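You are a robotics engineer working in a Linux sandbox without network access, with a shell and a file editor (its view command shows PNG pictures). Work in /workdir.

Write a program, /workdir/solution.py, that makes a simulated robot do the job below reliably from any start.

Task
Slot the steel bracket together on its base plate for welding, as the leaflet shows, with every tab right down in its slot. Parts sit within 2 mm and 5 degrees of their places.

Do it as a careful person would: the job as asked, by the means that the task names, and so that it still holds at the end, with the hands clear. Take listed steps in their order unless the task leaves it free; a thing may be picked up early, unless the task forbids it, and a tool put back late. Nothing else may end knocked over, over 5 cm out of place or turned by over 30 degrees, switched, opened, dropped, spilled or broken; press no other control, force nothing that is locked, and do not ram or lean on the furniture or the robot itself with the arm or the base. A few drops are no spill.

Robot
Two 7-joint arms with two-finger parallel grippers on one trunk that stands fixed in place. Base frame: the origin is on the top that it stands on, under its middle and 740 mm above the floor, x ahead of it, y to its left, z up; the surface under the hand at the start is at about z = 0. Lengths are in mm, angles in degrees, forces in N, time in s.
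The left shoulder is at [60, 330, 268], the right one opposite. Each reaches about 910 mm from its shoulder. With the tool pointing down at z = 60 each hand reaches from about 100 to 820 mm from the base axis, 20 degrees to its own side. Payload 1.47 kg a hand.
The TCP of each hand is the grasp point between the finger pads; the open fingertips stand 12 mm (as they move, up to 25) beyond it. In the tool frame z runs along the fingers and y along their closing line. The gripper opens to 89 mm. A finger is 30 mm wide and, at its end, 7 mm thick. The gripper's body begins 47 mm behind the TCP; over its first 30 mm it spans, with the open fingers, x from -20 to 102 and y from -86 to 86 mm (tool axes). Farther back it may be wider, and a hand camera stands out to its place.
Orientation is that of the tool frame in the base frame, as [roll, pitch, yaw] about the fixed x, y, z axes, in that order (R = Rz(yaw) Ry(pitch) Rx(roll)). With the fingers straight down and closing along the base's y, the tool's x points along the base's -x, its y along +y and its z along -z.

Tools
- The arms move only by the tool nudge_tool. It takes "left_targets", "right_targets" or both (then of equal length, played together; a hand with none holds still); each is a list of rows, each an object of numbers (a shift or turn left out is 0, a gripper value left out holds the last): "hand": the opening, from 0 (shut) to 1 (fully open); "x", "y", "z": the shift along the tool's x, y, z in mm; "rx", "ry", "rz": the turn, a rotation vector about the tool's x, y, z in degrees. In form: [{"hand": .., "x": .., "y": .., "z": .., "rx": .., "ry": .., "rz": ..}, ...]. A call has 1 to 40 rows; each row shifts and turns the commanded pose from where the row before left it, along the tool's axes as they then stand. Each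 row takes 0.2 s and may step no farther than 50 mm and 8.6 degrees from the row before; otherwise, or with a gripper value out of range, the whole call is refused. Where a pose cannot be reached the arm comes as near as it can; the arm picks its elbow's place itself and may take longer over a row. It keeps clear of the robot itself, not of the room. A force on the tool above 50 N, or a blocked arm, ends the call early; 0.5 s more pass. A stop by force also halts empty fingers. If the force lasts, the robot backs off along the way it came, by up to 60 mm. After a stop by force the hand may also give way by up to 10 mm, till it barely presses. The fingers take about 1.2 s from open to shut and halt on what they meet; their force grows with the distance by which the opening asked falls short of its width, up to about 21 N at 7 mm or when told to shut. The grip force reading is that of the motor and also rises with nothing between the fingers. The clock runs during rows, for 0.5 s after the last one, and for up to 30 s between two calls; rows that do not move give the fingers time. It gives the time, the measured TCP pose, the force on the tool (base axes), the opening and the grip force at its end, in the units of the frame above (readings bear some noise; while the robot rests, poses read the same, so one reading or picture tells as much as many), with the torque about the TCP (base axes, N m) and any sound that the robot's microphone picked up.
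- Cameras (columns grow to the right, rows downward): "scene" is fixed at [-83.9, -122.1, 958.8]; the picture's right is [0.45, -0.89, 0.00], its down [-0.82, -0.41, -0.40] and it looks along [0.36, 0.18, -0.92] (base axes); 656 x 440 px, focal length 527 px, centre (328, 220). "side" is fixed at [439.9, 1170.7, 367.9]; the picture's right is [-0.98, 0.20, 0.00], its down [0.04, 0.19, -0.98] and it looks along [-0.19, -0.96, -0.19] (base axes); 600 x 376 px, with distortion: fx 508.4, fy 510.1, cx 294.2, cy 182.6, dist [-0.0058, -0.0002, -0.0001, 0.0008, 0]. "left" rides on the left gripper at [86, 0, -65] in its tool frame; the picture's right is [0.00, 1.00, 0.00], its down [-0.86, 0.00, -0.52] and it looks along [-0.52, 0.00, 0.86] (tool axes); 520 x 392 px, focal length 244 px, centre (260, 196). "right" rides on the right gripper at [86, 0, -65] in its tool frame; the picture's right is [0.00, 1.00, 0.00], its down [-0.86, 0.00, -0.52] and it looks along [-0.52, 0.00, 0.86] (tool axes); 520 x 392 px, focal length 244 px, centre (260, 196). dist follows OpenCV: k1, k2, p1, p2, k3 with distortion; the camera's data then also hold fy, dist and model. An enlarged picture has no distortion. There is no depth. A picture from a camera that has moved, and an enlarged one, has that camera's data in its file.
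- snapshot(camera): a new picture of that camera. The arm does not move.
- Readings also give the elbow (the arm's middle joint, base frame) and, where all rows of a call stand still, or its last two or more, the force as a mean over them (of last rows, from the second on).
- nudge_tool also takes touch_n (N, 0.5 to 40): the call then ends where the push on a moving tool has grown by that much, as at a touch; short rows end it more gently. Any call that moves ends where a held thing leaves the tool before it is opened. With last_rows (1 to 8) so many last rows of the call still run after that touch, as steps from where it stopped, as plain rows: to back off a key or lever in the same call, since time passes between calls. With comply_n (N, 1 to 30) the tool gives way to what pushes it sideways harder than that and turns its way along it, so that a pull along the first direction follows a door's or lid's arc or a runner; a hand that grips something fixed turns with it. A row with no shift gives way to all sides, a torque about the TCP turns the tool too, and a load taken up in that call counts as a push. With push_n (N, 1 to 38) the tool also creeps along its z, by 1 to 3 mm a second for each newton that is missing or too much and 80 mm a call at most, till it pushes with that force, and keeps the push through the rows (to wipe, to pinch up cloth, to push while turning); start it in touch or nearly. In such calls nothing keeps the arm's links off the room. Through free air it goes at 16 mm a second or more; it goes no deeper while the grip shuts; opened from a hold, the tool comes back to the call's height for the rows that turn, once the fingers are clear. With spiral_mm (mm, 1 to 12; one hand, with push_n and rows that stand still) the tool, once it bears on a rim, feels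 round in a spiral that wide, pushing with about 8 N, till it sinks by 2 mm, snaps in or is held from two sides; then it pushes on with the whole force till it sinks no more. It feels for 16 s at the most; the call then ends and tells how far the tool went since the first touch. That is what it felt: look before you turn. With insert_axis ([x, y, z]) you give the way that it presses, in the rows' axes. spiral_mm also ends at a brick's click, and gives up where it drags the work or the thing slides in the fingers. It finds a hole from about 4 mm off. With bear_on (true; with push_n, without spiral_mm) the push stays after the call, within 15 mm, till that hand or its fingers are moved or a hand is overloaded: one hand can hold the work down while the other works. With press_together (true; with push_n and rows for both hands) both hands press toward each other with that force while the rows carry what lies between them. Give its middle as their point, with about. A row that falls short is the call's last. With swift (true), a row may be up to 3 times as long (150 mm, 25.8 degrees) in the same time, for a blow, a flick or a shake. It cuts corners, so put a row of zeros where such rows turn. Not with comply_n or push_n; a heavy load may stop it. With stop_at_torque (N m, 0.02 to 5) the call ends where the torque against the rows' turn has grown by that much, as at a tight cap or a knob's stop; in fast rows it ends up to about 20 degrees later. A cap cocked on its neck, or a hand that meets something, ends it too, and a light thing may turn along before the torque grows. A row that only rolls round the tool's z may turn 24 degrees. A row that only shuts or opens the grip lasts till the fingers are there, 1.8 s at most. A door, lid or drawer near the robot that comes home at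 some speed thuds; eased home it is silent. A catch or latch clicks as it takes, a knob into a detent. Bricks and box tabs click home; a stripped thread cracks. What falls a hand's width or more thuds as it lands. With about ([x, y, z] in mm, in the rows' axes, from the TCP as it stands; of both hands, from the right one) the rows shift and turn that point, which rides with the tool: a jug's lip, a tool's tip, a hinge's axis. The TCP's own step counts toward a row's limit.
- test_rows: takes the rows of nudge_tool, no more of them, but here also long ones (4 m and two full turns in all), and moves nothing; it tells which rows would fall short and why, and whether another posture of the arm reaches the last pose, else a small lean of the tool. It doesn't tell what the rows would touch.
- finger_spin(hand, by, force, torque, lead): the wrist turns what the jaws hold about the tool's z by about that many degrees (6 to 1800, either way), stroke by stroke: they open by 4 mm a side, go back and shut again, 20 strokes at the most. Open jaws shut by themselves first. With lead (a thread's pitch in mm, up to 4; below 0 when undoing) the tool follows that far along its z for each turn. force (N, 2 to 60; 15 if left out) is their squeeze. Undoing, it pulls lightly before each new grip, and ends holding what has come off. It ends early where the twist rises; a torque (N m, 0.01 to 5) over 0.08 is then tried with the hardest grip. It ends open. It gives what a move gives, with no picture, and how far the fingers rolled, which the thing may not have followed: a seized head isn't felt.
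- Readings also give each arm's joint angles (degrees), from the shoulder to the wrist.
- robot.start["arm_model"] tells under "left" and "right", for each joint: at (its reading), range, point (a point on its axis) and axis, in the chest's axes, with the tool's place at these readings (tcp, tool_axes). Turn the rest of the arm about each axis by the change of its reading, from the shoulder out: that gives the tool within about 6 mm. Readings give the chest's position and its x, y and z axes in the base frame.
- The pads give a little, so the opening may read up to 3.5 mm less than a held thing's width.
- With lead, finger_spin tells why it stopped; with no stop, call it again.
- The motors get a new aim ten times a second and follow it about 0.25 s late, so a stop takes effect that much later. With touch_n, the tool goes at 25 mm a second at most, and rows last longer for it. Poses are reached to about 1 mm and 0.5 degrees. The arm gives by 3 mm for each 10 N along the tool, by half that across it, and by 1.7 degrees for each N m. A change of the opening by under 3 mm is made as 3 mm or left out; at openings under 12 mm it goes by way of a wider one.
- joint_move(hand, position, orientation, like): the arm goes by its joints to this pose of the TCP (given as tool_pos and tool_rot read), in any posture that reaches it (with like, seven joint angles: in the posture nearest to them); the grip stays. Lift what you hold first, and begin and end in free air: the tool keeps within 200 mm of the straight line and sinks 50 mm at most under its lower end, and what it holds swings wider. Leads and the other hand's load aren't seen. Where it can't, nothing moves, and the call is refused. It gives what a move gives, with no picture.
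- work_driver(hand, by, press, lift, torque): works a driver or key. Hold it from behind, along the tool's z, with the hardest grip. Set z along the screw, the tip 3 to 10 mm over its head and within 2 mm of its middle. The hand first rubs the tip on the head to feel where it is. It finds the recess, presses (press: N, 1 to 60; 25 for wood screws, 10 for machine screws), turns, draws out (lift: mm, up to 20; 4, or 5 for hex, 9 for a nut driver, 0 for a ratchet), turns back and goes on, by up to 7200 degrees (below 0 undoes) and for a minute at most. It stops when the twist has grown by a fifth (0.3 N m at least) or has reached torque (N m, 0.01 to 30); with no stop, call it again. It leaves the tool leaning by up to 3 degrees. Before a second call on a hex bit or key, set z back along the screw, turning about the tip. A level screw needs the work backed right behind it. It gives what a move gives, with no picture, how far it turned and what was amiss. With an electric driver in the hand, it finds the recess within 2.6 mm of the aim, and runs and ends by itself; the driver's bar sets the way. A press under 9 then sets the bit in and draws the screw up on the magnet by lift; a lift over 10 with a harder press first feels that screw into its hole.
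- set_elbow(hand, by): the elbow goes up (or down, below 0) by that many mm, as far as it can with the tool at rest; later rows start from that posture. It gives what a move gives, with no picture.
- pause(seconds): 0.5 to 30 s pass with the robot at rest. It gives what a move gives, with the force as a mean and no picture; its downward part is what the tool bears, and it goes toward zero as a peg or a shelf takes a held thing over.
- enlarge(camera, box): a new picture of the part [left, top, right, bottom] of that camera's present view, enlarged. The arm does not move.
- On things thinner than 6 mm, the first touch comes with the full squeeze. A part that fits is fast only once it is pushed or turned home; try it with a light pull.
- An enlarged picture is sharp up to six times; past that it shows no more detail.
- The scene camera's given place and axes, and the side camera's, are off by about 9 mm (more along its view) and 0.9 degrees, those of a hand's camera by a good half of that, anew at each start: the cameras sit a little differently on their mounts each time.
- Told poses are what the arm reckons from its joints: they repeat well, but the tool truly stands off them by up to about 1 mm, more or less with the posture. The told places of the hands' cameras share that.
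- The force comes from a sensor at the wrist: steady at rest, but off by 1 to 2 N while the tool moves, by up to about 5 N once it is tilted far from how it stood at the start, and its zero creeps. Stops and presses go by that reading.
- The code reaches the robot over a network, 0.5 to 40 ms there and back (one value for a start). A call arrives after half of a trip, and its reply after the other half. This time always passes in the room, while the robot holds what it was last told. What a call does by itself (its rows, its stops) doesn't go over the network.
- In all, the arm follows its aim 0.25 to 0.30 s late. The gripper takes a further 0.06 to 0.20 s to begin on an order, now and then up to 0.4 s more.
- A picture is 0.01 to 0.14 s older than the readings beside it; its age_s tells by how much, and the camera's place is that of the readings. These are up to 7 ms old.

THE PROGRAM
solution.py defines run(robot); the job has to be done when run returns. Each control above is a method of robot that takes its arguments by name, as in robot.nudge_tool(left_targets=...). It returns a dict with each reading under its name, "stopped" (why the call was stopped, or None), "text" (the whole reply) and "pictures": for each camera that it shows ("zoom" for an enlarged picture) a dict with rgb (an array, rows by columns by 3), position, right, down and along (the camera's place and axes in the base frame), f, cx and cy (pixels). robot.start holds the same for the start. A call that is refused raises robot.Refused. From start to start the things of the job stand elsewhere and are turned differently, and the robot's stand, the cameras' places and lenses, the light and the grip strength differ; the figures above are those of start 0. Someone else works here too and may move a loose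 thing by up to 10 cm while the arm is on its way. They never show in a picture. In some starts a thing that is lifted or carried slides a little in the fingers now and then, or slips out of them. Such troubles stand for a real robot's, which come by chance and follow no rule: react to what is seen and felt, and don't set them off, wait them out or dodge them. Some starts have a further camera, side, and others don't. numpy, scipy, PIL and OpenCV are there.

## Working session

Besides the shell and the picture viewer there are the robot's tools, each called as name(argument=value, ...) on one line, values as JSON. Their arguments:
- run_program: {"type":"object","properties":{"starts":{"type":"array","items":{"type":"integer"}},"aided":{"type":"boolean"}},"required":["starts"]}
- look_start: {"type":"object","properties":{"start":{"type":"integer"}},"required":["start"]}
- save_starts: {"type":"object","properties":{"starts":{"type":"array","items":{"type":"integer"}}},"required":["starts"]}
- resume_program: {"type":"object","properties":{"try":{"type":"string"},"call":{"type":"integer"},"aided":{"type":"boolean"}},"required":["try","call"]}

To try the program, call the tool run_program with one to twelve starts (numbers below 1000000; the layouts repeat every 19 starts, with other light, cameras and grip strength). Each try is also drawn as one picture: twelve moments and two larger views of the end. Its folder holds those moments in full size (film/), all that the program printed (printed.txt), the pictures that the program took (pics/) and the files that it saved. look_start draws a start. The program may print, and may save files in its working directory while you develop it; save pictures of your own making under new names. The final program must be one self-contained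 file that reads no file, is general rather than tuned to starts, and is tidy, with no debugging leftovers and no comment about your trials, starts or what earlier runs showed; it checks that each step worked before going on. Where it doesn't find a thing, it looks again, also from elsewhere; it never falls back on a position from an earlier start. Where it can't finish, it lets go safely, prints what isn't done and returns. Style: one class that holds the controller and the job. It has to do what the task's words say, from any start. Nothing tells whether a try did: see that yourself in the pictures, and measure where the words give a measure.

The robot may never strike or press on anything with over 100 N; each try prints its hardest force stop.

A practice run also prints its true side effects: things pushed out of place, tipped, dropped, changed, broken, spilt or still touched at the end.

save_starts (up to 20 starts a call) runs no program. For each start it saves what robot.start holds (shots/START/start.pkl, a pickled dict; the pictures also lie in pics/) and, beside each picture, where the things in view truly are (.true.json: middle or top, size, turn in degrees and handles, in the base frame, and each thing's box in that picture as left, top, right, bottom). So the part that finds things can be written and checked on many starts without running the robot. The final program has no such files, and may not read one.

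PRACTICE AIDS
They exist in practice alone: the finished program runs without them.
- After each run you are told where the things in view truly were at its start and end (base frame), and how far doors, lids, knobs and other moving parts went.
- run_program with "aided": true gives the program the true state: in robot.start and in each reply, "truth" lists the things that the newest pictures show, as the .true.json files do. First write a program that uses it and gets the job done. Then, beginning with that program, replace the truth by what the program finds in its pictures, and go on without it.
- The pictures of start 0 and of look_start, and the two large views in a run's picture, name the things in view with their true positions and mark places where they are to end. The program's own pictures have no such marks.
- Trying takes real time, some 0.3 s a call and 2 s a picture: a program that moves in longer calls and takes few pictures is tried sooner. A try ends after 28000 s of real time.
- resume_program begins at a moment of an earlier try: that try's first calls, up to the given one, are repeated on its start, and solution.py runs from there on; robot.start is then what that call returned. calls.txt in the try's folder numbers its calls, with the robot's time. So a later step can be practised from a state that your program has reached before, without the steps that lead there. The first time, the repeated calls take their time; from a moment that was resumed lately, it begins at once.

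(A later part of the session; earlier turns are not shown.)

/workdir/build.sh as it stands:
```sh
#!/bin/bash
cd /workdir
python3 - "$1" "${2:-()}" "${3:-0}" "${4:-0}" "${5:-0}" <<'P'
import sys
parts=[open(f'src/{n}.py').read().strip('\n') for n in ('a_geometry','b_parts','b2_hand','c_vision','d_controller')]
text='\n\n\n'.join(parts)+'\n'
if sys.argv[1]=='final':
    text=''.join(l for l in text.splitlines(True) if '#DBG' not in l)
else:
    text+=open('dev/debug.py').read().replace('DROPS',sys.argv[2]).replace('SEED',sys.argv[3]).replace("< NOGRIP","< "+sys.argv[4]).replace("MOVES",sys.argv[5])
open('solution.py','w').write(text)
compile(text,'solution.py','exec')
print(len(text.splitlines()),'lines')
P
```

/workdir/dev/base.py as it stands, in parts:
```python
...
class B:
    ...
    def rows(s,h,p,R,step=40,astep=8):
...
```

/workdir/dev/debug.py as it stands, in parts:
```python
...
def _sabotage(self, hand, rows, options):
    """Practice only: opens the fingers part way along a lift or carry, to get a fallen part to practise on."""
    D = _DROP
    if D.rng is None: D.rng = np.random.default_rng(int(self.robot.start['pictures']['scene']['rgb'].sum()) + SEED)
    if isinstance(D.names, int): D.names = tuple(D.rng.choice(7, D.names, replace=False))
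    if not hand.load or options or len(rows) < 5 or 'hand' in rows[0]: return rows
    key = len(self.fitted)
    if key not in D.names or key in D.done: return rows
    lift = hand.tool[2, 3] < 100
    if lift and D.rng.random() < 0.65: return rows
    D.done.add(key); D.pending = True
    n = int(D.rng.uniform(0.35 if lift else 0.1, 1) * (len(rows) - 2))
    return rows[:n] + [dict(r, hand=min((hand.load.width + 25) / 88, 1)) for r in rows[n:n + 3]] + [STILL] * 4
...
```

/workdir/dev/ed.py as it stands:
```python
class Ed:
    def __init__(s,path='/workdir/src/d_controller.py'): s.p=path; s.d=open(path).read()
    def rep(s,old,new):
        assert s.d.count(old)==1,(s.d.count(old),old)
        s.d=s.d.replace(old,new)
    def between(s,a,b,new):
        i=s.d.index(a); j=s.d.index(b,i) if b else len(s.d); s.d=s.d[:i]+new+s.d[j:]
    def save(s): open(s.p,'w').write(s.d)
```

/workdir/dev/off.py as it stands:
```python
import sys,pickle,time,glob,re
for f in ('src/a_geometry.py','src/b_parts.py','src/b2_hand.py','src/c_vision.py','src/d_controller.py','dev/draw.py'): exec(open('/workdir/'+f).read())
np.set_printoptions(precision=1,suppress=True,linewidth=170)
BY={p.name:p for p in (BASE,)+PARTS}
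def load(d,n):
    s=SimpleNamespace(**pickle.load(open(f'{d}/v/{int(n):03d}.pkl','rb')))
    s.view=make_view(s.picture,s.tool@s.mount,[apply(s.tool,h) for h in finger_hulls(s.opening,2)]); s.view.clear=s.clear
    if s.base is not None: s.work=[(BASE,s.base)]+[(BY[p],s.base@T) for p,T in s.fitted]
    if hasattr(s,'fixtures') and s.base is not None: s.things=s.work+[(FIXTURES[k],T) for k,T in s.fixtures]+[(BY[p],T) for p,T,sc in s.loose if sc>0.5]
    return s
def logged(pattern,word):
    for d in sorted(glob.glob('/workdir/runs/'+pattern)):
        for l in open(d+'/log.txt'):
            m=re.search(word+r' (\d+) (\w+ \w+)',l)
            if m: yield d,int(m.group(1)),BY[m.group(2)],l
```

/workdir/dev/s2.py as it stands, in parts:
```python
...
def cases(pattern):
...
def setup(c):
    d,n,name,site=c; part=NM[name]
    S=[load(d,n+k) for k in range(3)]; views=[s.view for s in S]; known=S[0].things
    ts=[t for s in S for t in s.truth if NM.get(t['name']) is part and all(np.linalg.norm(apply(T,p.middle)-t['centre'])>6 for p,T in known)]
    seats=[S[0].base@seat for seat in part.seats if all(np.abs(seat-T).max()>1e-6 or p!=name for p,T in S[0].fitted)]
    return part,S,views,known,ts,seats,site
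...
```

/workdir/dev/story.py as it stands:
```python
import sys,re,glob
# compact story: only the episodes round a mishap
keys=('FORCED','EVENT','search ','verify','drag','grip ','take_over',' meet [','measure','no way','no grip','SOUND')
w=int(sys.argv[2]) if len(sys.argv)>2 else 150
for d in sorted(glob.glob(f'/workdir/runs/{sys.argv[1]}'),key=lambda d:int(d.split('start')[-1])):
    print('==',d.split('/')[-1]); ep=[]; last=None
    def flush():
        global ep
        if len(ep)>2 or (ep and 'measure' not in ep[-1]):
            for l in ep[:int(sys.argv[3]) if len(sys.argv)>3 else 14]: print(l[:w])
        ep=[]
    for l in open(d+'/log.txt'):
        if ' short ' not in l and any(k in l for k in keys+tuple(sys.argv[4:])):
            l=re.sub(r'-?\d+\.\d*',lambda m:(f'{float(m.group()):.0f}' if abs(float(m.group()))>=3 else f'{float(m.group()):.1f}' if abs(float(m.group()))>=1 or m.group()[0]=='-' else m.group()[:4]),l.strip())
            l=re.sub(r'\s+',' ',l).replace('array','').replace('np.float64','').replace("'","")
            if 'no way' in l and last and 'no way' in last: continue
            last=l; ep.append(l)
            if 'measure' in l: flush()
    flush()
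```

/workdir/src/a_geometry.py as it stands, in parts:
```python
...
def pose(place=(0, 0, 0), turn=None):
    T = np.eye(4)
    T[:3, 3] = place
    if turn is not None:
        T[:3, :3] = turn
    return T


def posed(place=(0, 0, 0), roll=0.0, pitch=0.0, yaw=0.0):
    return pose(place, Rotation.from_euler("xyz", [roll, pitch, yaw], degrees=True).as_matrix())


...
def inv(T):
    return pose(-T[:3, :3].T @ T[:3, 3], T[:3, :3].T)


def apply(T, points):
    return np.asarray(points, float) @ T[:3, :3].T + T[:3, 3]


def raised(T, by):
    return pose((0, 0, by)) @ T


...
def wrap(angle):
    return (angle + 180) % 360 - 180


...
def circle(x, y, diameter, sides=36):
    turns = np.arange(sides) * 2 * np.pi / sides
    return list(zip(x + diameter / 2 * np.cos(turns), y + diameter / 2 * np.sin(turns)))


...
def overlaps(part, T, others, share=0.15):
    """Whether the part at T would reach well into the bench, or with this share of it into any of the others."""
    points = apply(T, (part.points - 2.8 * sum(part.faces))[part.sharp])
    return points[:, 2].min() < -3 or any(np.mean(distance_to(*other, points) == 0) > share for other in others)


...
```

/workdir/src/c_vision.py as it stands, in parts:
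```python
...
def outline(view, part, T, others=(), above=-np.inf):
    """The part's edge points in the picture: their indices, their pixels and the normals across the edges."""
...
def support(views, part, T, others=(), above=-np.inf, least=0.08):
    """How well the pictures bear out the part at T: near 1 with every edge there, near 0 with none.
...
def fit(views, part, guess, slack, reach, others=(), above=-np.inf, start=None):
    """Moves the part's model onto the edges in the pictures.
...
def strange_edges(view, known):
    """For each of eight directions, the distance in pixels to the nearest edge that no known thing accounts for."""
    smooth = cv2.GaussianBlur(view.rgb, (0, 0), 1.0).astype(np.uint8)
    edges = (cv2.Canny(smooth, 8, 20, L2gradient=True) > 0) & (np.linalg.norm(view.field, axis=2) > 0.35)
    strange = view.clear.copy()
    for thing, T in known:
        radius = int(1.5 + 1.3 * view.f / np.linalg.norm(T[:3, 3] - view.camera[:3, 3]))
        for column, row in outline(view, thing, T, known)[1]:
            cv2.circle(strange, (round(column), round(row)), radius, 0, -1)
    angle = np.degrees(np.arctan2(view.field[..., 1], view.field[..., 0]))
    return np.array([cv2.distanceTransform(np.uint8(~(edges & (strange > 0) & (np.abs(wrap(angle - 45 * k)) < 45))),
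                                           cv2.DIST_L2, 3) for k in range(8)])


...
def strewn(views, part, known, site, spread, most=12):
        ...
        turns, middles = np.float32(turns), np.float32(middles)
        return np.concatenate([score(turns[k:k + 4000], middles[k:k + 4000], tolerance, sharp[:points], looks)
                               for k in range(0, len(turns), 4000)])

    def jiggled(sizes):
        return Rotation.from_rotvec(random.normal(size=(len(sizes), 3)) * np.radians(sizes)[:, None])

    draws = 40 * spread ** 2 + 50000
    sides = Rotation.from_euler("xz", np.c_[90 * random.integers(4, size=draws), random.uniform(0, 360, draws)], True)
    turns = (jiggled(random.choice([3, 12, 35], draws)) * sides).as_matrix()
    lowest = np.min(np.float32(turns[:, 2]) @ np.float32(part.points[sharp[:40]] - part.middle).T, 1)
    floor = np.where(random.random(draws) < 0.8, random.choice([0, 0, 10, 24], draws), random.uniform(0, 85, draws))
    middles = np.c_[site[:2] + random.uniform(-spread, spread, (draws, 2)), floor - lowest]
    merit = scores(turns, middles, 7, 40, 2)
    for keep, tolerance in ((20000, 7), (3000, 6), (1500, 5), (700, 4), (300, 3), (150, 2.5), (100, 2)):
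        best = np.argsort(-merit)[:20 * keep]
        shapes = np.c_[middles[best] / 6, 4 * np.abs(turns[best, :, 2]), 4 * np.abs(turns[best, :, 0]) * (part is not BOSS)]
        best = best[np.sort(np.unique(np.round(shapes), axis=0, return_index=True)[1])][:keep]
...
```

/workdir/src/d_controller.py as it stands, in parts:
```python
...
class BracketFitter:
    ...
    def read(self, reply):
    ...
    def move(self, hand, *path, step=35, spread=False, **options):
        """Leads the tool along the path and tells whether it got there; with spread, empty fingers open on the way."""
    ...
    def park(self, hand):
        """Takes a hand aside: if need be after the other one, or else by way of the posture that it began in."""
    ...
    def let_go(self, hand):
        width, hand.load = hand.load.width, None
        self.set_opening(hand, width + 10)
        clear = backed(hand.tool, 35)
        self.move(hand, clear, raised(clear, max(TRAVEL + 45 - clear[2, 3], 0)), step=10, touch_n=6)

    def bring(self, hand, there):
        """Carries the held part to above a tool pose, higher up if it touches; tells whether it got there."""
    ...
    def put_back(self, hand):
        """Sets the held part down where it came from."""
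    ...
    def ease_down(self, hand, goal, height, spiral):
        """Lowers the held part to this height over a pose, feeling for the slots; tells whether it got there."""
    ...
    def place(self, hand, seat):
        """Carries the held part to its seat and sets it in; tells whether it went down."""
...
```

View /tmp/m.png

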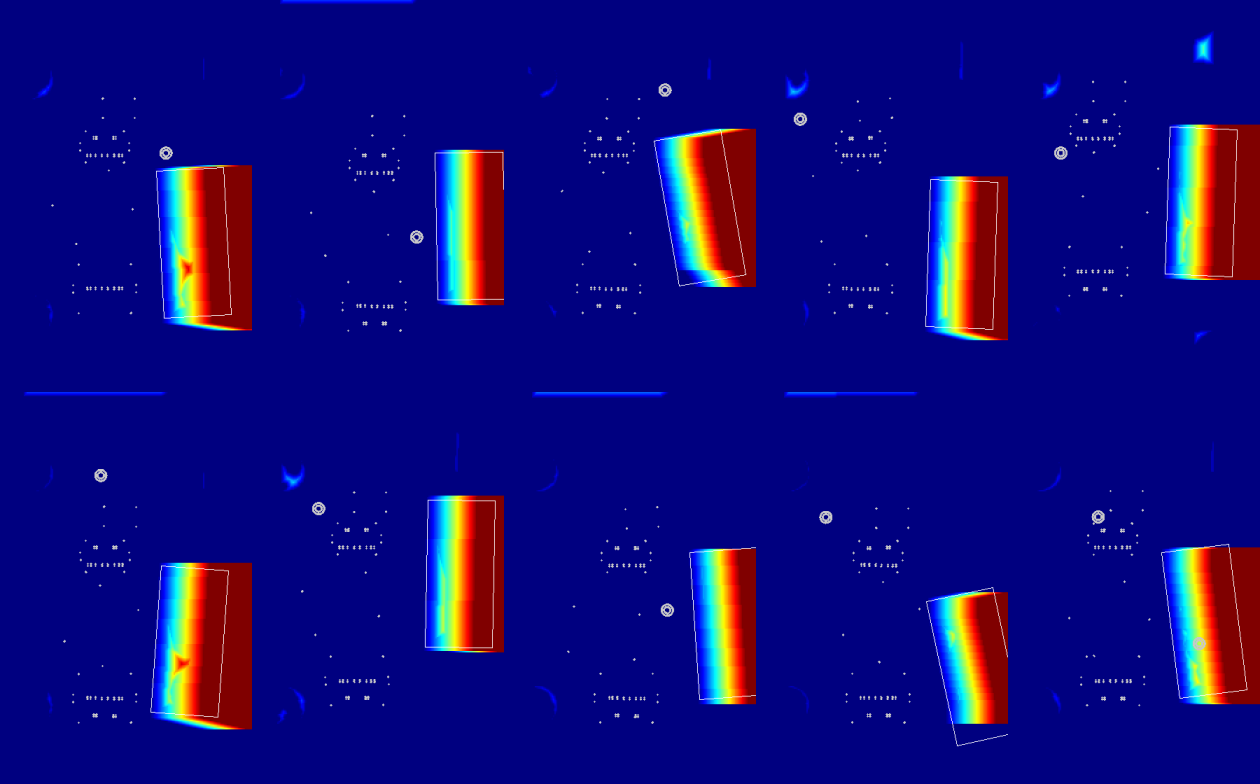

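```bash
cd /workdir && python3 dev/story.py '021_start14' 135 60 bumped "place failed" | grep -v "^[0-9]* SOUND" | grep -v "verify" | head -60; python3 dev/story.py '021_start1' 135 60 bumped "place failed" | grep -E "FORCED [^b]|EVENT|drag|no grip|take_over|bumped"
```

```text
== 021_start14
93 EVENT (long web, [258, 215, 40], 0.0, 0) (cross rib, [260, 265, 44], 0.0, 0) (end plate, [260, 315, 29], 0.0, 0)
105 search 15 3 long web 0.67 [258 215 14 0.37 -0.1 0.37] [260 215 15 ] (0, ([ 0.25, 0.21, -0.1]), 0.4, 0)
128 grip left [ 258 215 73 -180 0.05 -180] tips [ 0. 0. 34] 6 24 True cost 0.33 beyond 0
150 FORCED base shift 100 210 -10
172 place failed [ 232 -54 164 -180 0. -125]
239 measure [30, 31] long web 0.72 [ 0.06 0.15 -0.7 0.28 0.07 0.05] (0, ([-0.1, -0.3 , -0.1]), -0.1, 0)
334 grip right [ 283 -115 68 -180 0. -180] tips [23 -0.0 29] 6 24 True cost 0.34 beyond 0
349 FORCED base shift 25 1.1 4
366 place failed [246 37 158 180 0.4 160]
464 measure [57, 58] cross rib 0.75 [ 0.31 -0.1 -0.4 -0.1 0.05 0.28] (0, ([0.41, 0.62, 0.01]), 0.2, 0)
476 grip right [ 283 -165 52 -180 0. -180] tips [23 -0.0 13] 6 24 True cost 0.56 beyond 0
492 FORCED base shift 5 0.00 -10
509 place failed [ 204 -23 142 -180 0.4 146]
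579 measure [69, 70] end plate 0.76 [-0.3 0.11 -0.3 0.12 -0.2 0.34] (0, ([-0.5, 0.56, -0.2]), 0.2, 0)
609 EVENT (end plate, [271, 315, 39], -1.0, 51)
620 search 74 3 end plate 0.17 [225 315 15 -0.8 0.38 -0.5] [260 315 15 ] (46, ([-46, -0.2, -10]), 0.5, 51)
640 search 74 5 end plate 0.66 [282 314 30 -0.4 -51 -0.7] [260 315 15 ] (0, ([-0.2, -0.8, -0.1]), 0.3, 51)
662 grip left [ 281 314 76 -180 -9 179] tips [-13 -0.0 16] 6 24 False cost 5 beyond 3
693 meet [240 4 167 -0.0 15 -90 ] giver [241 29 202 180 -45 -90] taker [ 240 -48 186 -180 -45 90 ] tips [33 -0.0 10]
695 take_over 84 end plate 0.78 [ 1.8 -0.2 -2.8 -0.1 3 -0.7] (1, ([-0.5, -0.3, 0.93]), -0.2, 18)
713 FORCED base shift 50 270 0
732 place failed [ 341 76 138 -180 -30 156]
750 FORCED base shift 12 180 0
788 place failed [ 291 84 167 -180 -30 156]
842 search 92 3 end plate 0.16 [ 133 301 43 158 -7 -104] [259 315 15 ] (329, ([-66, 323, 6]), -80, 0)
861 search 92 5 end plate 0.16 [340 290 23 96 -25 -99] [259 315 15 ] (340, ([133, 313, -2.6]), -75, 0)
911 search 101 3 end plate 0.10 [ 337 290 35 -104 17 93] [290 340 15] (336, ([130, 310, 8]), -63, 0)
929 search 101 5 end plate 0.20 [305 310 29 98 18 93] [290 340 15] (354, ([125, 332, 3 ]), -63, 0)
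948 search 106 3 end plate 0.44 [233 316 28 -5 2.0 0. ] [130 340 15] (342, ([ 40, 339, 18]), 24, 0)
984 search 106 5 end plate 0.36 [107 304 18 -53 -34 -94] [130 340 15] (338, ([-76, 329, 1.2]), -70, 0)
1021 search 117 3 end plate 0.30 [289 89 18 -84 11 -21 ] [290 170 15] (159, ([100 , 123, -5]), 2.6, 0)
1040 search 117 5 end plate 0.08 [341 222 23 -88 -10 91 ] [290 170 15] (277, ([133, 243, -0.6]), -65, 0)
1066 search 122 3 end plate 0.19 [457 229 9 85 18 77] [450 340 15] (371, ([276, 248, -14]), -79, 0)
1083 search 122 5 end plate 0.38 [494 225 6 -98 -2.6 81 ] [450 340 15] (380, ([286, 249, -20]), -75, 0)
1133 search 130 3 end plate 0.28 [ 72 306 12 -98 -10 -146] [130 170 15] (336, ([-115, 316, -14]), 58, 0)
1148 search 130 5 end plate 0.20 [ 100 290 16 69 -24 2.9] [130 170 15] (314, ([-96 , 299, -4]), 27, 0)
1176 search 135 3 end plate 0.38 [484 171 17 -95 13 71] [450 170 15] (339, ([277, 197, -8]), -85, 0)
1211 search 135 5 end plate 0.27 [472 112 13 -96 -17 80] [450 170 15] (298, ([265, 137, -12]), -76, 0)
1233 search 143 3 end plate 0.26 [ 285 90 16 -110 1.5 -114] [290 0 15] (148, ([103, 107, -12]), 90, 0)
1250 search 143 5 end plate 0.21 [401 -84 37 -15 83 67] [290 0 15] (215, ([209, -49 , 15]), -89, 0)
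1275 search 148 3 end plate 0.23 [ 24 13 18 -88 25 -91] [130 0 15] (160, ([-157, 34, -5]), -67, 0)
1292 search 148 5 end plate 0.20 [ 34 6 37 -134 14 -84] [130 0 15] (153, ([-151, 32 , 4]), -60, 0)
1317 search 153 3 end plate 0.34 [438 -89 19 -82 0.28 79] [450 0 15] (239, ([231, -64, -3]), -77, 0)
1361 search 153 5 end plate 0.30 [436 -89 1.2 -76 0.65 80] [450 0 15] (238, ([228, -64, -19]), -76, 0)
1394 search 161 3 end plate 0.30 [ 425 -137 9 -77 -9 73] [ 290 -170 15] (244, ([ 218, -111, -12]), -83, 0)
1413 search 161 5 end plate 0.31 [ 420 -130 20 -100 29 168] [ 290 -170 15] (255, ([ 224, -122, -6]), 12, 0)
1454 search 169 3 end plate 0.28 [ 58 -303 13 -97 5 -2.7] [ 130 -170 15] (279, ([-229, 161, -12 ]), -2.7, 0)
1472 search 169 5 end plate 0.23 [ 95 -296 8 61 -14 101] [ 130 -170 15] (237, ([-180, 155, -9]), -79, 0)
1497 search 174 3 end plate 0.34 [ 425 -132 2.5 -80 -0.1 170] [ 450 -170 15] (260, ([ 228, -123, -19]), 14, 0)
1534 search 174 5 end plate 0.31 [ 425 -132 6 -85 4 170] [ 450 -170 15] (259, ([ 228, -123, -17]), 14, 0)
1579 search 185 3 end plate 0.61 [ 287 -450 9 0.16 0.34 0.38] [ 290 -340 15] (0, ([ 0.53, -0.0, -0.1]), 0.4, 0)
1603 grip right [ 311 -450 46 180 -0.0 -180] tips [23 -0.0 13] 6 24 True cost 0.34 beyond 0
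1679 measure [197, 198] end plate 0.74 [ 0.1 -0.2 0.12 -0.7 0.16 0.31] (0, ([-0.2, 0.55, 0.13]), 0.2, 0)
120 FORCED long web [ 266 215 255 -180 -0.2 162]
120 EVENT (long web, [272, 178, 3], -22, 90) (cross rib, [310, 315, 44], 0.0, 0)
169 no grip 0
180 drag left [ 271 178 30 -180 0. -150 ] [75 0. 0.]
272 take_over 31 long web 0.77 [ 0.03 -0.1 -0.2 0.11 0.08 0.09] (0, ([ 0.66, -0.4, -0.0]), -0.7, 45)
```

```bash
cd /workdir && python3 - <<'P'
import sys; sys.path.insert(0,'dev')
from ed import Ed
e=Ed()
e.between('    def put_back(self, hand):','    # ------------------------------------------------------------ passing','''    def put_back(self, hand):
        """Sets the held part down where it came from, or else aside; gives the place."""
        load = hand.load
        there = load.source @ inv(load.hold)
        if not self.bring(hand, there):
            self.park(hand)
            there = raised(hand.tool, -apply(hand.tool @ load.hold, load.part.corners)[:, 2].min())
        if self.move(hand, raised(there, 20), step=5, touch_n=5):
            self.ease_down(hand, there @ load.hold, 0, 3)
        self.let_go(hand)
        return apply(there @ load.hold, load.part.middle)

''')
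e.rep('''        site = hand.load.source[:3, 3]
        self.put_back(hand)
        return None, site
''','''        return None, self.put_back(hand)
''')
e.save()
P
./build.sh dev 3 11 0.15 0
```

```text
1603 lines
```

run_program(starts=[18,12,14,17,4,6,20,23], aided=true)

```text
start 18: the program ran to its end; ended at 941 s after 515 calls; force stops 0; side effects: none; picture: runs/025_start18/film.png
truly, at the start (base frame, mm): slotted base plate middle [224.0, 32.0, 5.0], turned 148.0 degrees; long web middle [260.0, 215.0, 40.0], turned 0.0 degrees; cross rib middle [260.0, 265.0, 44.0], turned 0.0 degrees; end plate middle [260.0, 315.0, 29.0], turned 0.0 degrees; cross rib middle [260.0, -115.0, 44.0], turned 0.0 degrees; end plate middle [260.0, -165.0, 29.0], turned 0.0 degrees; top plate middle [300.0, -250.0, 16.0], turned 0.0 degrees; round boss middle [434.0, -122.0, 15.0], turned 9.0 degrees; leaflet middle [514.0, 134.0, 133.0], turned -93.0 degrees; arc screen middle [780.0, 50.0, 194.0], turned 0.0 degrees
truly, at the end (base frame, mm): slotted base plate middle [224.0, 32.0, 5.0], turned 148.0 degrees; long web middle [224.0, 32.0, 35.0], turned -32.0 degrees; cross rib middle [203.0, 45.0, 39.0], turned 58.0 degrees; end plate middle [161.0, 71.0, 24.0], turned 58.0 degrees; cross rib middle [245.0, 19.0, 39.0], turned -122.0 degrees; end plate middle [287.0, -6.0, 24.0], turned -121.0 degrees; top plate middle [224.0, 32.0, 74.0], turned -31.0 degrees; round boss middle [224.0, 32.0, 86.0], turned 12.0 degrees; parts bin middle [600.0, -420.0, 35.0], turned -87.0 degrees; parts bin middle [600.0, 520.0, 35.0], turned -93.0 degrees; leaflet middle [514.0, 134.0, 133.0], turned -93.0 degrees
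solution.py:607: RuntimeWarning: overflow encountered in multiply
  near = np.maximum(1 - (gaps[direction, row, column] * z / (view.f * tolerance)) ** 2, 0)
The bracket is fitted up, every part right down.

start 12: the program ran to its end; ended at 671 s after 351 calls; force stops 0; side effects: none; picture: runs/025_start12/film.png
truly, at the start (base frame, mm): slotted base plate middle [202.0, 57.0, 5.0], turned -134.0 degrees; long web middle [260.0, 215.0, 40.0], turned 0.0 degrees; cross rib middle [260.0, 265.0, 44.0], turned 0.0 degrees; end plate middle [260.0, 315.0, 29.0], turned 0.0 degrees; cross rib middle [260.0, -115.0, 44.0], turned 0.0 degrees; end plate middle [260.0, -165.0, 29.0], turned 0.0 degrees; top plate middle [300.0, -250.0, 16.0], turned 0.0 degrees; round boss middle [379.0, -88.0, 15.0], turned -86.0 degrees; leaflet middle [562.0, 46.0, 133.0], turned -92.0 degrees; parts bin middle [600.0, -420.0, 35.0], turned -87.0 degrees; arc screen middle [780.0, 50.0, 194.0], turned 0.0 degrees
truly, at the end (base frame, mm): slotted base plate middle [202.0, 57.0, 5.0], turned -134.0 degrees; long web middle [202.0, 57.0, 35.0], turned 46.0 degrees; cross rib middle [220.0, 75.0, 39.0], turned -44.0 degrees; end plate middle [254.0, 110.0, 24.0], turned -44.0 degrees; cross rib middle [185.0, 39.0, 39.0], turned -44.0 degrees; end plate middle [150.0, 4.0, 24.0], turned -44.0 degrees; top plate middle [202.0, 57.0, 74.0], turned 45.0 degrees; round boss middle [202.0, 58.0, 86.0], turned -111.0 degrees; parts bin middle [600.0, -420.0, 35.0], turned -87.0 degrees; parts bin middle [600.0, 520.0, 35.0], turned -93.0 degrees
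The bracket is fitted up, every part right down.

start 14: the program ran to its end; ended at 1306 s after 1256 calls; force stops 0; side effects: none; picture: runs/025_start14/film.png
truly, at the start (base frame, mm): slotted base plate middle [224.0, 46.0, 5.0], turned 66.0 degrees; long web middle [260.0, 215.0, 40.0], turned 0.0 degrees; cross rib middle [260.0, 265.0, 44.0], turned 0.0 degrees; end plate middle [260.0, 315.0, 29.0], turned 0.0 degrees; cross rib middle [260.0, -115.0, 44.0], turned 0.0 degrees; end plate middle [260.0, -165.0, 29.0], turned 0.0 degrees; top plate middle [300.0, -250.0, 16.0], turned 0.0 degrees; round boss middle [420.0, -303.0, 15.0], turned 11.0 degrees; leaflet middle [520.0, 34.0, 133.0], turned -100.0 degrees; parts bin middle [600.0, -420.0, 35.0], turned -87.0 degrees; arc screen middle [780.0, 50.0, 194.0], turned 0.0 degrees
truly, at the end (base frame, mm): slotted base plate middle [224.0, 46.0, 5.0], turned 66.0 degrees; long web middle [224.0, 46.0, 35.0], turned 66.0 degrees; cross rib middle [234.0, 69.0, 39.0], turned -24.0 degrees; end plate middle [308.0, 315.0, 38.0], turned -119.0 degrees; cross rib middle [213.0, 23.0, 39.0], turned -24.0 degrees; end plate middle [193.0, -21.0, 24.0], turned -24.0 degrees; top plate middle [300.0, -250.0, 16.0], turned 0.0 degrees; round boss middle [420.0, -303.0, 15.0], turned 11.0 degrees; parts bin middle [600.0, -420.0, 35.0], turned -87.0 degrees; parts bin middle [600.0, 520.0, 35.0], turned -93.0 degrees
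Stopped: no end plate is to be seen
Not done: end plate, top plate, round boss

start 17: the program ran to its end; ended at 756 s after 433 calls; force stops 0; side effects: none; picture: runs/025_start17/film.png
truly, at the start (base frame, mm): slotted base plate middle [318.0, 97.0, 5.0], turned 127.0 degrees; long web middle [310.0, 265.0, 40.0], turned 0.0 degrees; cross rib middle [310.0, 315.0, 44.0], turned 0.0 degrees; end plate middle [310.0, 365.0, 29.0], turned 0.0 degrees; cross rib middle [310.0, -65.0, 44.0], turned 0.0 degrees; end plate middle [310.0, -115.0, 29.0], turned 0.0 degrees; top plate middle [350.0, -200.0, 16.0], turned 0.0 degrees; round boss middle [160.0, -202.0, 15.0], turned -31.0 degrees; leaflet middle [586.0, 225.0, 133.0], turned -102.0 degrees; parts bin middle [650.0, -370.0, 35.0], turned -87.0 degrees; arc screen middle [830.0, 100.0, 194.0], turned 0.0 degrees
truly, at the end (base frame, mm): slotted base plate middle [318.0, 97.0, 5.0], turned 127.0 degrees; long web middle [318.0, 97.0, 35.0], turned -53.0 degrees; cross rib middle [303.0, 117.0, 39.0], turned 37.0 degrees; end plate middle [273.0, 156.0, 24.0], turned 37.0 degrees; cross rib middle [333.0, 77.0, 39.0], turned 37.0 degrees; end plate middle [363.0, 38.0, 24.0], turned 37.0 degrees; top plate middle [318.0, 97.0, 74.0], turned -53.0 degrees; round boss middle [318.0, 97.0, 86.0], turned 22.0 degrees; leaflet middle [586.0, 225.0, 133.0], turned -102.0 degrees
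The bracket is fitted up, every part right down.

start 4: the program ran to its end; ended at 612 s after 320 calls; force stops 0; side effects: none; picture: runs/025_start4/film.png
truly, at the start (base frame, mm): slotted base plate middle [280.0, -40.0, 5.0], turned -166.0 degrees; long web middle [210.0, 165.0, 40.0], turned 0.0 degrees; cross rib middle [210.0, 215.0, 44.0], turned 0.0 degrees; end plate middle [210.0, 265.0, 29.0], turned 0.0 degrees; cross rib middle [210.0, -165.0, 44.0], turned 0.0 degrees; end plate middle [210.0, -215.0, 29.0], turned 0.0 degrees; top plate middle [250.0, -300.0, 16.0], turned 0.0 degrees; round boss middle [111.0, -124.0, 15.0], turned 147.0 degrees; leaflet middle [512.0, 17.0, 133.0], turned -88.0 degrees; arc screen middle [730.0, 0.0, 194.0], turned 0.0 degrees; parts bin middle [550.0, -470.0, 35.0], turned -87.0 degrees
truly, at the end (base frame, mm): slotted base plate middle [280.0, -40.0, 5.0], turned -166.0 degrees; long web middle [280.0, -39.0, 35.0], turned 14.0 degrees; cross rib middle [304.0, -33.0, 39.0], turned 105.0 degrees; end plate middle [352.0, -21.0, 24.0], turned 104.0 degrees; cross rib middle [256.0, -46.0, 39.0], turned -76.0 degrees; end plate middle [208.0, -57.0, 24.0], turned -75.0 degrees; top plate middle [280.0, -40.0, 74.0], turned 15.0 degrees; round boss middle [280.0, -40.0, 86.0], turned -137.0 degrees; parts bin middle [550.0, 470.0, 35.0], turned -93.0 degrees; parts bin middle [550.0, -470.0, 35.0], turned -87.0 degrees
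The bracket is fitted up, every part right down.

start 6: the program ran to its end; ended at 674 s after 346 calls; force stops 0; side effects: none; picture: runs/025_start6/film.png
truly, at the start (base frame, mm): slotted base plate middle [238.0, 86.0, 5.0], turned -25.0 degrees; long web middle [310.0, 265.0, 40.0], turned 0.0 degrees; cross rib middle [310.0, 315.0, 44.0], turned 0.0 degrees; end plate middle [310.0, 365.0, 29.0], turned 0.0 degrees; cross rib middle [310.0, -65.0, 44.0], turned 0.0 degrees; end plate middle [310.0, -115.0, 29.0], turned 0.0 degrees; top plate middle [350.0, -200.0, 16.0], turned 0.0 degrees; round boss middle [366.0, -322.0, 15.0], turned -57.0 degrees; leaflet middle [556.0, 71.0, 133.0], turned -81.0 degrees; parts bin middle [650.0, -370.0, 35.0], turned -87.0 degrees
truly, at the end (base frame, mm): slotted base plate middle [237.0, 86.0, 5.0], turned -25.0 degrees; long web middle [237.0, 86.0, 35.0], turned -25.0 degrees; cross rib middle [214.0, 97.0, 39.0], turned 65.0 degrees; end plate middle [170.0, 118.0, 24.0], turned 64.0 degrees; cross rib middle [260.0, 76.0, 39.0], turned -115.0 degrees; end plate middle [304.0, 55.0, 24.0], turned -115.0 degrees; top plate middle [237.0, 87.0, 74.0], turned -25.0 degrees; round boss middle [237.0, 87.0, 86.0], turned -52.0 degrees
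The bracket is fitted up, every part right down.

start 20: the program ran to its end; ended at 724 s after 370 calls; force stops 0; side effects: none; picture: runs/025_start20/film.png
truly, at the start (base frame, mm): slotted base plate middle [240.0, 79.0, 5.0], turned 162.0 degrees; long web middle [310.0, 265.0, 40.0], turned 0.0 degrees; cross rib middle [310.0, 315.0, 44.0], turned 0.0 degrees; end plate middle [310.0, 365.0, 29.0], turned 0.0 degrees; cross rib middle [310.0, -65.0, 44.0], turned 0.0 degrees; end plate middle [310.0, -115.0, 29.0], turned 0.0 degrees; top plate middle [350.0, -200.0, 16.0], turned 0.0 degrees; round boss middle [431.0, 118.0, 15.0], turned 106.0 degrees; leaflet middle [584.0, 86.0, 133.0], turned -91.0 degrees
truly, at the end (base frame, mm): slotted base plate middle [240.0, 80.0, 5.0], turned 161.0 degrees; long web middle [241.0, 80.0, 35.0], turned -19.0 degrees; cross rib middle [264.0, 72.0, 39.0], turned 71.0 degrees; end plate middle [170.0, 104.0, 24.0], turned 71.0 degrees; cross rib middle [217.0, 88.0, 39.0], turned 71.0 degrees; end plate middle [310.0, 57.0, 24.0], turned -109.0 degrees; top plate middle [241.0, 80.0, 74.0], turned -19.0 degrees; round boss middle [241.0, 80.0, 86.0], turned 103.0 degrees
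The bracket is fitted up, every part right down.

start 23: the program ran to its end; ended at 799 s after 427 calls; force stops 0; side effects: none; picture: runs/025_start23/film.png
truly, at the start (base frame, mm): slotted base plate middle [280.0, -40.0, 5.0], turned -166.0 degrees; long web middle [210.0, 165.0, 40.0], turned 0.0 degrees; cross rib middle [210.0, 215.0, 44.0], turned 0.0 degrees; end plate middle [210.0, 265.0, 29.0], turned 0.0 degrees; cross rib middle [210.0, -165.0, 44.0], turned 0.0 degrees; end plate middle [210.0, -215.0, 29.0], turned 0.0 degrees; top plate middle [250.0, -300.0, 16.0], turned 0.0 degrees; round boss middle [111.0, -124.0, 15.0], turned 147.0 degrees; leaflet middle [512.0, 17.0, 133.0], turned -88.0 degrees; parts bin middle [550.0, -470.0, 35.0], turned -87.0 degrees; arc screen middle [730.0, 0.0, 194.0], turned 0.0 degrees
truly, at the end (base frame, mm): slotted base plate middle [280.0, -40.0, 5.0], turned -166.0 degrees; long web middle [280.0, -39.0, 35.0], turned 14.0 degrees; cross rib middle [304.0, -33.0, 39.0], turned 105.0 degrees; end plate middle [351.0, -22.0, 24.0], turned 104.0 degrees; cross rib middle [256.0, -45.0, 39.0], turned -76.0 degrees; end plate middle [208.0, -57.0, 24.0], turned -75.0 degrees; top plate middle [280.0, -39.0, 74.0], turned 14.0 degrees; round boss middle [280.0, -38.0, 86.0], turned -137.0 degrees; parts bin middle [550.0, 470.0, 35.0], turned -93.0 degrees; parts bin middle [550.0, -470.0, 35.0], turned -87.0 degrees
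The bracket is fitted up, every part right down.
```

```bash
cd /workdir; python3 dev/story.py '025_start14' 150 16 bumped "place failed" | grep -v "^[0-9]* SOUND" | head -50; for d in runs/025*; do echo $d $(grep -c FORCED $d/log.txt) $(grep -c "left the tool" $d/log.txt) $(grep -c joint_move $d/log.txt) $(grep -c bumped $d/log.txt); done
```

```text
== 025_start14
114 EVENT (long web, [224, 46, 35], 66, 0)
147 search 18 3 long web 0.70 [ 224 46 9 0.22 -0.1 -114] [223 46 15 ] (0, ([-0.4, 0.21, -0.2]), -0.1, 0)
169 verify 21 3 long web 0.71 [ 224 46 9 -0.1 0.01 -114] [224 46 35] (0, ([-0.3 , 0.39, -0.1]), -0.1, 0)
182 grip right [ 283 -114 68 180 0. -180] tips [23 -0.0 29] 6 24 True cost 0.34 beyond 0
251 measure [35, 36] cross rib 0.73 [ 0.2 -0.1 -0.3 0.04 0.07 0.39] (0, ([ 0.12, 0.91, -0.1]), 0.1, 0)
417 grip left [ 283 315 52 -180 0. -179] tips [23 -0.0 13] 6 24 True cost 0.55 beyond 0
432 FORCED end plate [282 315 136 180 0.1 180]
432 EVENT (end plate, [308, 315, 38], -119, 90)
453 search 63 3 end plate 0.21 [310 289 24 -76 14 -74 ] [259 315 15 ] (29, ([ 15, -23, -11]), 45, 90)
472 search 63 5 end plate 0.24 [ 318 303 31 -96 5 -178] [259 315 15 ] (29, ([ 11, -26, -8]), -59, 90)
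520 search 72 3 end plate 0.22 [307 296 29 -78 5 -70] [290 340 15] (19, ([ 12, -15 , -6]), 49, 90)
536 search 72 5 end plate 0.25 [299 315 61 180 -0.0 -1.1] [290 340 15] (12, ([-9, 0.06, 9]), -62, 90)
554 search 77 3 end plate 0.42 [234 315 23 -3 -6 0.43] [130 340 15] (75, ([-75 , 1.1, -1.0 ]), -61, 90)
575 verify 80 3 end plate 0.20 [233 314 25 -6 -0.0 0.06] [233 316 37 ] (75, ([-75 , 0.46, 0.67]), -61, 90)
584 search 77 5 end plate 0.36 [102 303 13 -53 -31 -99] [130 340 15] (195, ([-194, -9, -18]), 20, 90)
604 verify 85 3 end plate 0 None [114 306 20] False
624 search 88 3 end plate 0.22 [ 281 100 18 -90 -10 -115] [290 170 15] (153, ([101, 115, -6]), 89, 0)
641 search 88 5 end plate 0.17 [276 100 16 72 -2.9 -23] [290 170 15] (133, ([ 77, 109, -4]), 0.7, 0)
665 search 93 3 end plate 0 None [450 340 15] False
679 search 93 5 end plate 0.38 [ 494 226 7 -101 -1.9 80] [450 340 15] (195, ([173 , -86 , -33]), 19, 90)
701 verify 98 3 end plate 0.27 [ 488 208 17 -116 0.6 80] [481 229 5] (199, ([ 168, -105, -27 ]), 19, 90)
runs/025_start12 1 0 0 0
runs/025_start14 1 1 0 0
runs/025_start17 1 0 1 0
runs/025_start18 1 0 0 0
runs/025_start20 1 0 0 0
runs/025_start23 1 0 1 0
runs/025_start4 0 0 0 0
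runs/025_start6 0 1 0 0
```

```bash
cd /workdir && cat dev/s2.py; for d in runs/025_start17 runs/025_start23; do grep -B7 -A3 joint_move $d/log.txt | grep -v " short " | sed -E 's/ +/ /g' | cut -c1-200; done
```

```text
exec(open('/workdir/dev/off.py').read())
from multiprocessing import Pool
NM={'long web':WEB,'cross rib':RIB,'end plate':END,'top plate':TOP,'round boss':BOSS}
def cases(pattern):
    out=[]
    for d in sorted(glob.glob('/workdir/runs/'+pattern)):
        for l in open(d+'/log.txt'):
            m=re.search(r' search (\d+) (\d) (\w+ \w+) .*?\[([^]]*)\] (\(|False)',l)
            if m and m.group(2)=='3':
                site=np.array([float(v) for v in re.findall(r'\[([^]]*)\] (?:\(|False)',l)[0].split()])
                out.append((d,int(m.group(1)),m.group(3),site))
    return out
def setup(c):
    d,n,name,site=c; part=NM[name]
    S=[load(d,n+k) for k in range(3)]; views=[s.view for s in S]; known=S[0].things
    ts=[t for s in S for t in s.truth if NM.get(t['name']) is part and all(np.linalg.norm(apply(T,p.middle)-t['centre'])>6 for p,T in known)]
    seats=[S[0].base@seat for seat in part.seats if all(np.abs(seat-T).max()>1e-6 or p!=name for p,T in S[0].fitted)]
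    return part,S,views,known,ts,seats,site
def verbose(c):
    part,S,views,known,ts,seats,site=setup(c)
    print('truth',{(tuple(t['centre']),t['yaw'],t['tilt']) for t in ts},'site',site)
    for T0 in strewn(views,part,known,site,115):
        T=fit(views,part,T0,(4,4,4,6,6,6),3,known)
        e=min([np.linalg.norm(apply(T,part.middle)-t['centre']) for t in ts],default=-1)
        print(f'{support(views,part,T,known,least=.5):.2f}',overlaps(part,T,known),f'{e:.1f}',apply(T,part.middle),T[2,:3],apply(T0,part.middle),T0[2,:3])
def one(c):
    part,S,views,known,ts,seats,site=setup(c)
    t0=time.time(); s,T=recognise(views,part,known,site,115,seats); t1=time.time()
    err=min([np.linalg.norm(apply(T,part.middle)-t['centre']) for t in ts],default=-1) if T is not None else -1
    off=min([np.linalg.norm(np.array(t['centre'][:2])-site[:2]) for t in ts],default=-1)
    return f"{c[0].split('/')[-1]} {c[1]} {c[2]} best {s:.2f} err {err:.1f} up{T[2,:3] if T is not None else ''} off {off:.0f} t {t1-t0:.0f}"
if __name__=='__main__':
    C=cases(sys.argv[1])
    if len(sys.argv)>2:
        for c in C:
            if str(c[1]) in sys.argv[2:]: verbose(c)
    else:
        cv2.setNumThreads(1)
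        with Pool(2) as p:
            for r in p.imap(one,C): print(r,flush=True)
19 no way left [300. 450. 300. 180. 0. 180.]
19 no way left [300. 450. 300. 180. 0. 180.]
23 play left 4 {'touch_n': 8} [306.3 123.3 199.2 179.7 -25.2 -69.8] [-0.15 0.03 -0.13] 88.80 E [-153. 201. 431.] [ 157. 64. -135. 160. 66. 75. -84.] None
23 joint_move left [306.3 123.3 199.2 179.7 -25.2 -69.8] 200 260
30 play left 12 {} [299.9 451. 300.3 179.9 0. 180. ] [-0.11 0.38 0.16] 88.80 E [-56. 584. 372.] [ 58. -77. -41. 135. -44. 111. -151.] None
34 play right 21 {} [342.3 97.9 148.5 179.9 -25.1 180. ] [-0.11 0.29 -0.2 ] 88.80 E [ 152. -179. 508.] [ 64. 27. -19. 96. 27. 79. -144.] None
34 search_base 5 0.91 [318.67 99.74 16.79 -0.33 0.15 127.13]
792 no way right [ 300. -450. 300. 180. 0. 180.]
792 no way right [ 300. -450. 300. 180. 0. 180.]
794 play right 3 {'touch_n': 8} [ 241.8 -93.4 234.7 179.8 -0.9 -124.8] [-0.32 -0.32 -0.25] 88.40 E [ 237. -512. 423.] [ 125. -65. -51. 142. -44. 91. -139.] None
794 joint_move right [ 241.8 -93.4 234.7 179.8 -0.9 -124.8] 200 260
799 play right 12 {} [ 300.3 -450.3 299.9 179.9 0. -179.9] [-0.08 -1.02 -0.37] 88.40 E [ -88. -545. 411.] [ 48. -69. -41. 137. -38. 103. -159.] None
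```

```bash
cd /workdir && python3 - <<'P'
import sys; sys.path.insert(0,'dev')
from ed import Ed
e=Ed('/workdir/src/c_vision.py')
e.rep('''    sides = Rotation.from_euler("xz", np.c_[90 * random.integers(4, size=draws), random.uniform(0, 360, draws)], True)
''','''    swings, yaws = random.uniform(0, 360, (2, draws))
    swings *= random.random(draws) < 0.4
    sides = Rotation.from_euler("yxz", np.c_[swings, 90 * random.integers(4, size=draws), yaws], degrees=True)
''')
e.rep('''    return np.array([cv2.distanceTransform(np.uint8(~(edges & (strange > 0) & (np.abs(wrap(angle - 45 * k)) < 45))),
                                           cv2.DIST_L2, 3) for k in range(8)])
''','''    masks = [edges & (strange > 0) & (np.abs(wrap(angle - 45 * k)) < 45) for k in range(8)]
    return np.minimum([cv2.distanceTransform(np.uint8(~mask), cv2.DIST_L2, 3) for mask in masks], 1000)
''')
e.save()
d=Ed('/workdir/dev/debug.py')
d.rep("if not hand.load or options or len(rows) < 5 or 'hand' in rows[0]: return rows","if not hand.load or len(rows) < 5 or 'hand' in rows[0]: return rows\n    if options and (options != {'touch_n': 5} or np.hypot(rows[0]['x'], rows[0]['y']) + np.hypot(rows[2]['x'], rows[2]['y']) < 12): return rows")
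d.save()
P
python3 dev/s2.py '025_start14' 63; cat > dev/s3.py <<'P'
exec(open('/workdir/dev/s2.py').read().split("if __name__")[0])
def good(c):
    part,S,views,known,ts,seats,site=setup(c)
    return any(np.linalg.norm(np.array(t['centre'][:2])-site[:2])<100 for t in ts)
C=[c for p in sys.argv[1:] for c in cases(p) if good(c)]
cv2.setNumThreads(1); bad=0
with Pool(2) as p:
    for r in p.imap(one,C):
        s,e=float(r.split('best ')[1].split()[0]),float(r.split('err ')[1].split()[0])
        if s<0.3 or e>6: print(r,flush=True); bad+=1
print(bad,'bad of',len(C))
P
timeout 570 python3 dev/s3.py '019*' '020*' '021_start1' '021_start1[2458]' '025*'
```

```text
truth {((308.0, 315.0, 38.0), -119.0, 90)} site [259.1 314.8  15. ]
0.14 False 19.0 [310.  325.3  22.1] [-0.3  0.9  0.3] [310.8 325.4  22. ] [-0.3  0.9  0.2]
0.08 True 35.3 [318.6 282.8  28.2] [ 0.2 -1.   0.2] [320.1 284.3  33.2] [ 0.2 -0.9  0.3]
0.09 False 14.3 [314.7 324.   29.1] [-0.2 -1.   0.1] [315.3 324.1  31.1] [-0.2 -1.   0.2]
0.13 False 13.5 [316.1 323.6  31.4] [-0.2  1.   0.1] [316.8 323.5  33.2] [-0.2  0.9  0.3]
0.04 False 13.3 [298.8 324.1  34.7] [-0.  -1.  -0.1] [298.1 324.2  32.6] [-0.  -1.  -0.2]
0.08 False 22.2 [317.5 325.5  20.8] [-0.3  0.9  0.3] [319.1 325.9  20.8] [-0.2  0.9  0.2]
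0.08 False 20.7 [319.  325.6  24.1] [-0.1  0.9  0.3] [318.2 325.8  23. ] [-0.1  0.9  0.3]
0.13 False 11.6 [314.2 323.9  33.8] [-0.   0.9  0.5] [314.2 323.9  33.7] [-0.   0.9  0.4]
0.17 True 13.2 [309.6 324.1  28.6] [-0.6 -0.8 -0.1] [311.8 323.6  32.2] [-0.5 -0.9  0. ]
0.11 False 21.5 [321.6 298.6  34.7] [ 0.3 -0.9  0.1] [321.6 298.9  32. ] [ 0.2 -1.   0.1]
0.20 False 27.5 [322.3 292.7  30.6] [-0.2 -0.9  0.2] [322.1 292.1  32.2] [-0.1 -0.9  0.3]
0.15 False 10.2 [310.2 323.6  32.8] [-0.4 -0.9  0.2] [311.3 322.4  40.4] [-0.3 -0.9  0.2]
020_start16 196 round boss best 0.27 err 4.4 up[-0.1 -0.   1. ] off 7 t 9
021_start14 74 end plate best 0.17 err 46.9 up[-0. -0.  1.] off 11 t 9
025_start14 63 end plate best 0.22 err 54.0 up[-0. -0.  1.] off 49 t 9
025_start14 72 end plate best 0.22 err 13.8 up[-0.1  1.   0.2] off 31 t 9
025_start18 78 round boss best 0.20 err 121.4 up[-0.1  1.  -0.1] off 75 t 9
5 bad of 50
```

```bash
cd /workdir && cat > dev/t1.py <<'P'
exec(open('/workdir/dev/s2.py').read().split("if __name__")[0])
c=[c for c in cases('025_start14') if c[1]==63][0]
part,S,views,known,ts,seats,site=setup(c)
best=(0,None)
for p in (90,-90):
    T=posed((308,315,38),pitch=p)@pose(-part.middle)
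    T=fit(views,part,T,(4,4,4,6,6,6),3,known); s=support(views,part,T,known,least=.5); print(p,s,apply(T,part.middle),overlaps(part,T,known)); best=max(best,(s,T),key=first_of)
T=best[1]
ims=[]
for v in views:
    g=strange_edges(v,known).min(0)
    im=np.uint8(np.clip(v.rgb,0,255)).copy(); im[g<.5]=(255,0,0)
    for u,w in outline(v,part,T,known)[1]: cv2.circle(im,(int(u),int(w)),1,(0,255,0),-1)
    ims.append(im[:,:,::-1])
cv2.imwrite('/tmp/m.png',np.hstack(ims))
P
python3 dev/t1.py
```

```text
90 0.6543434286012223 [308.4 314.6  37.3] False
-90 0.46986419257604617 [308.6 314.6  37.5] False
```

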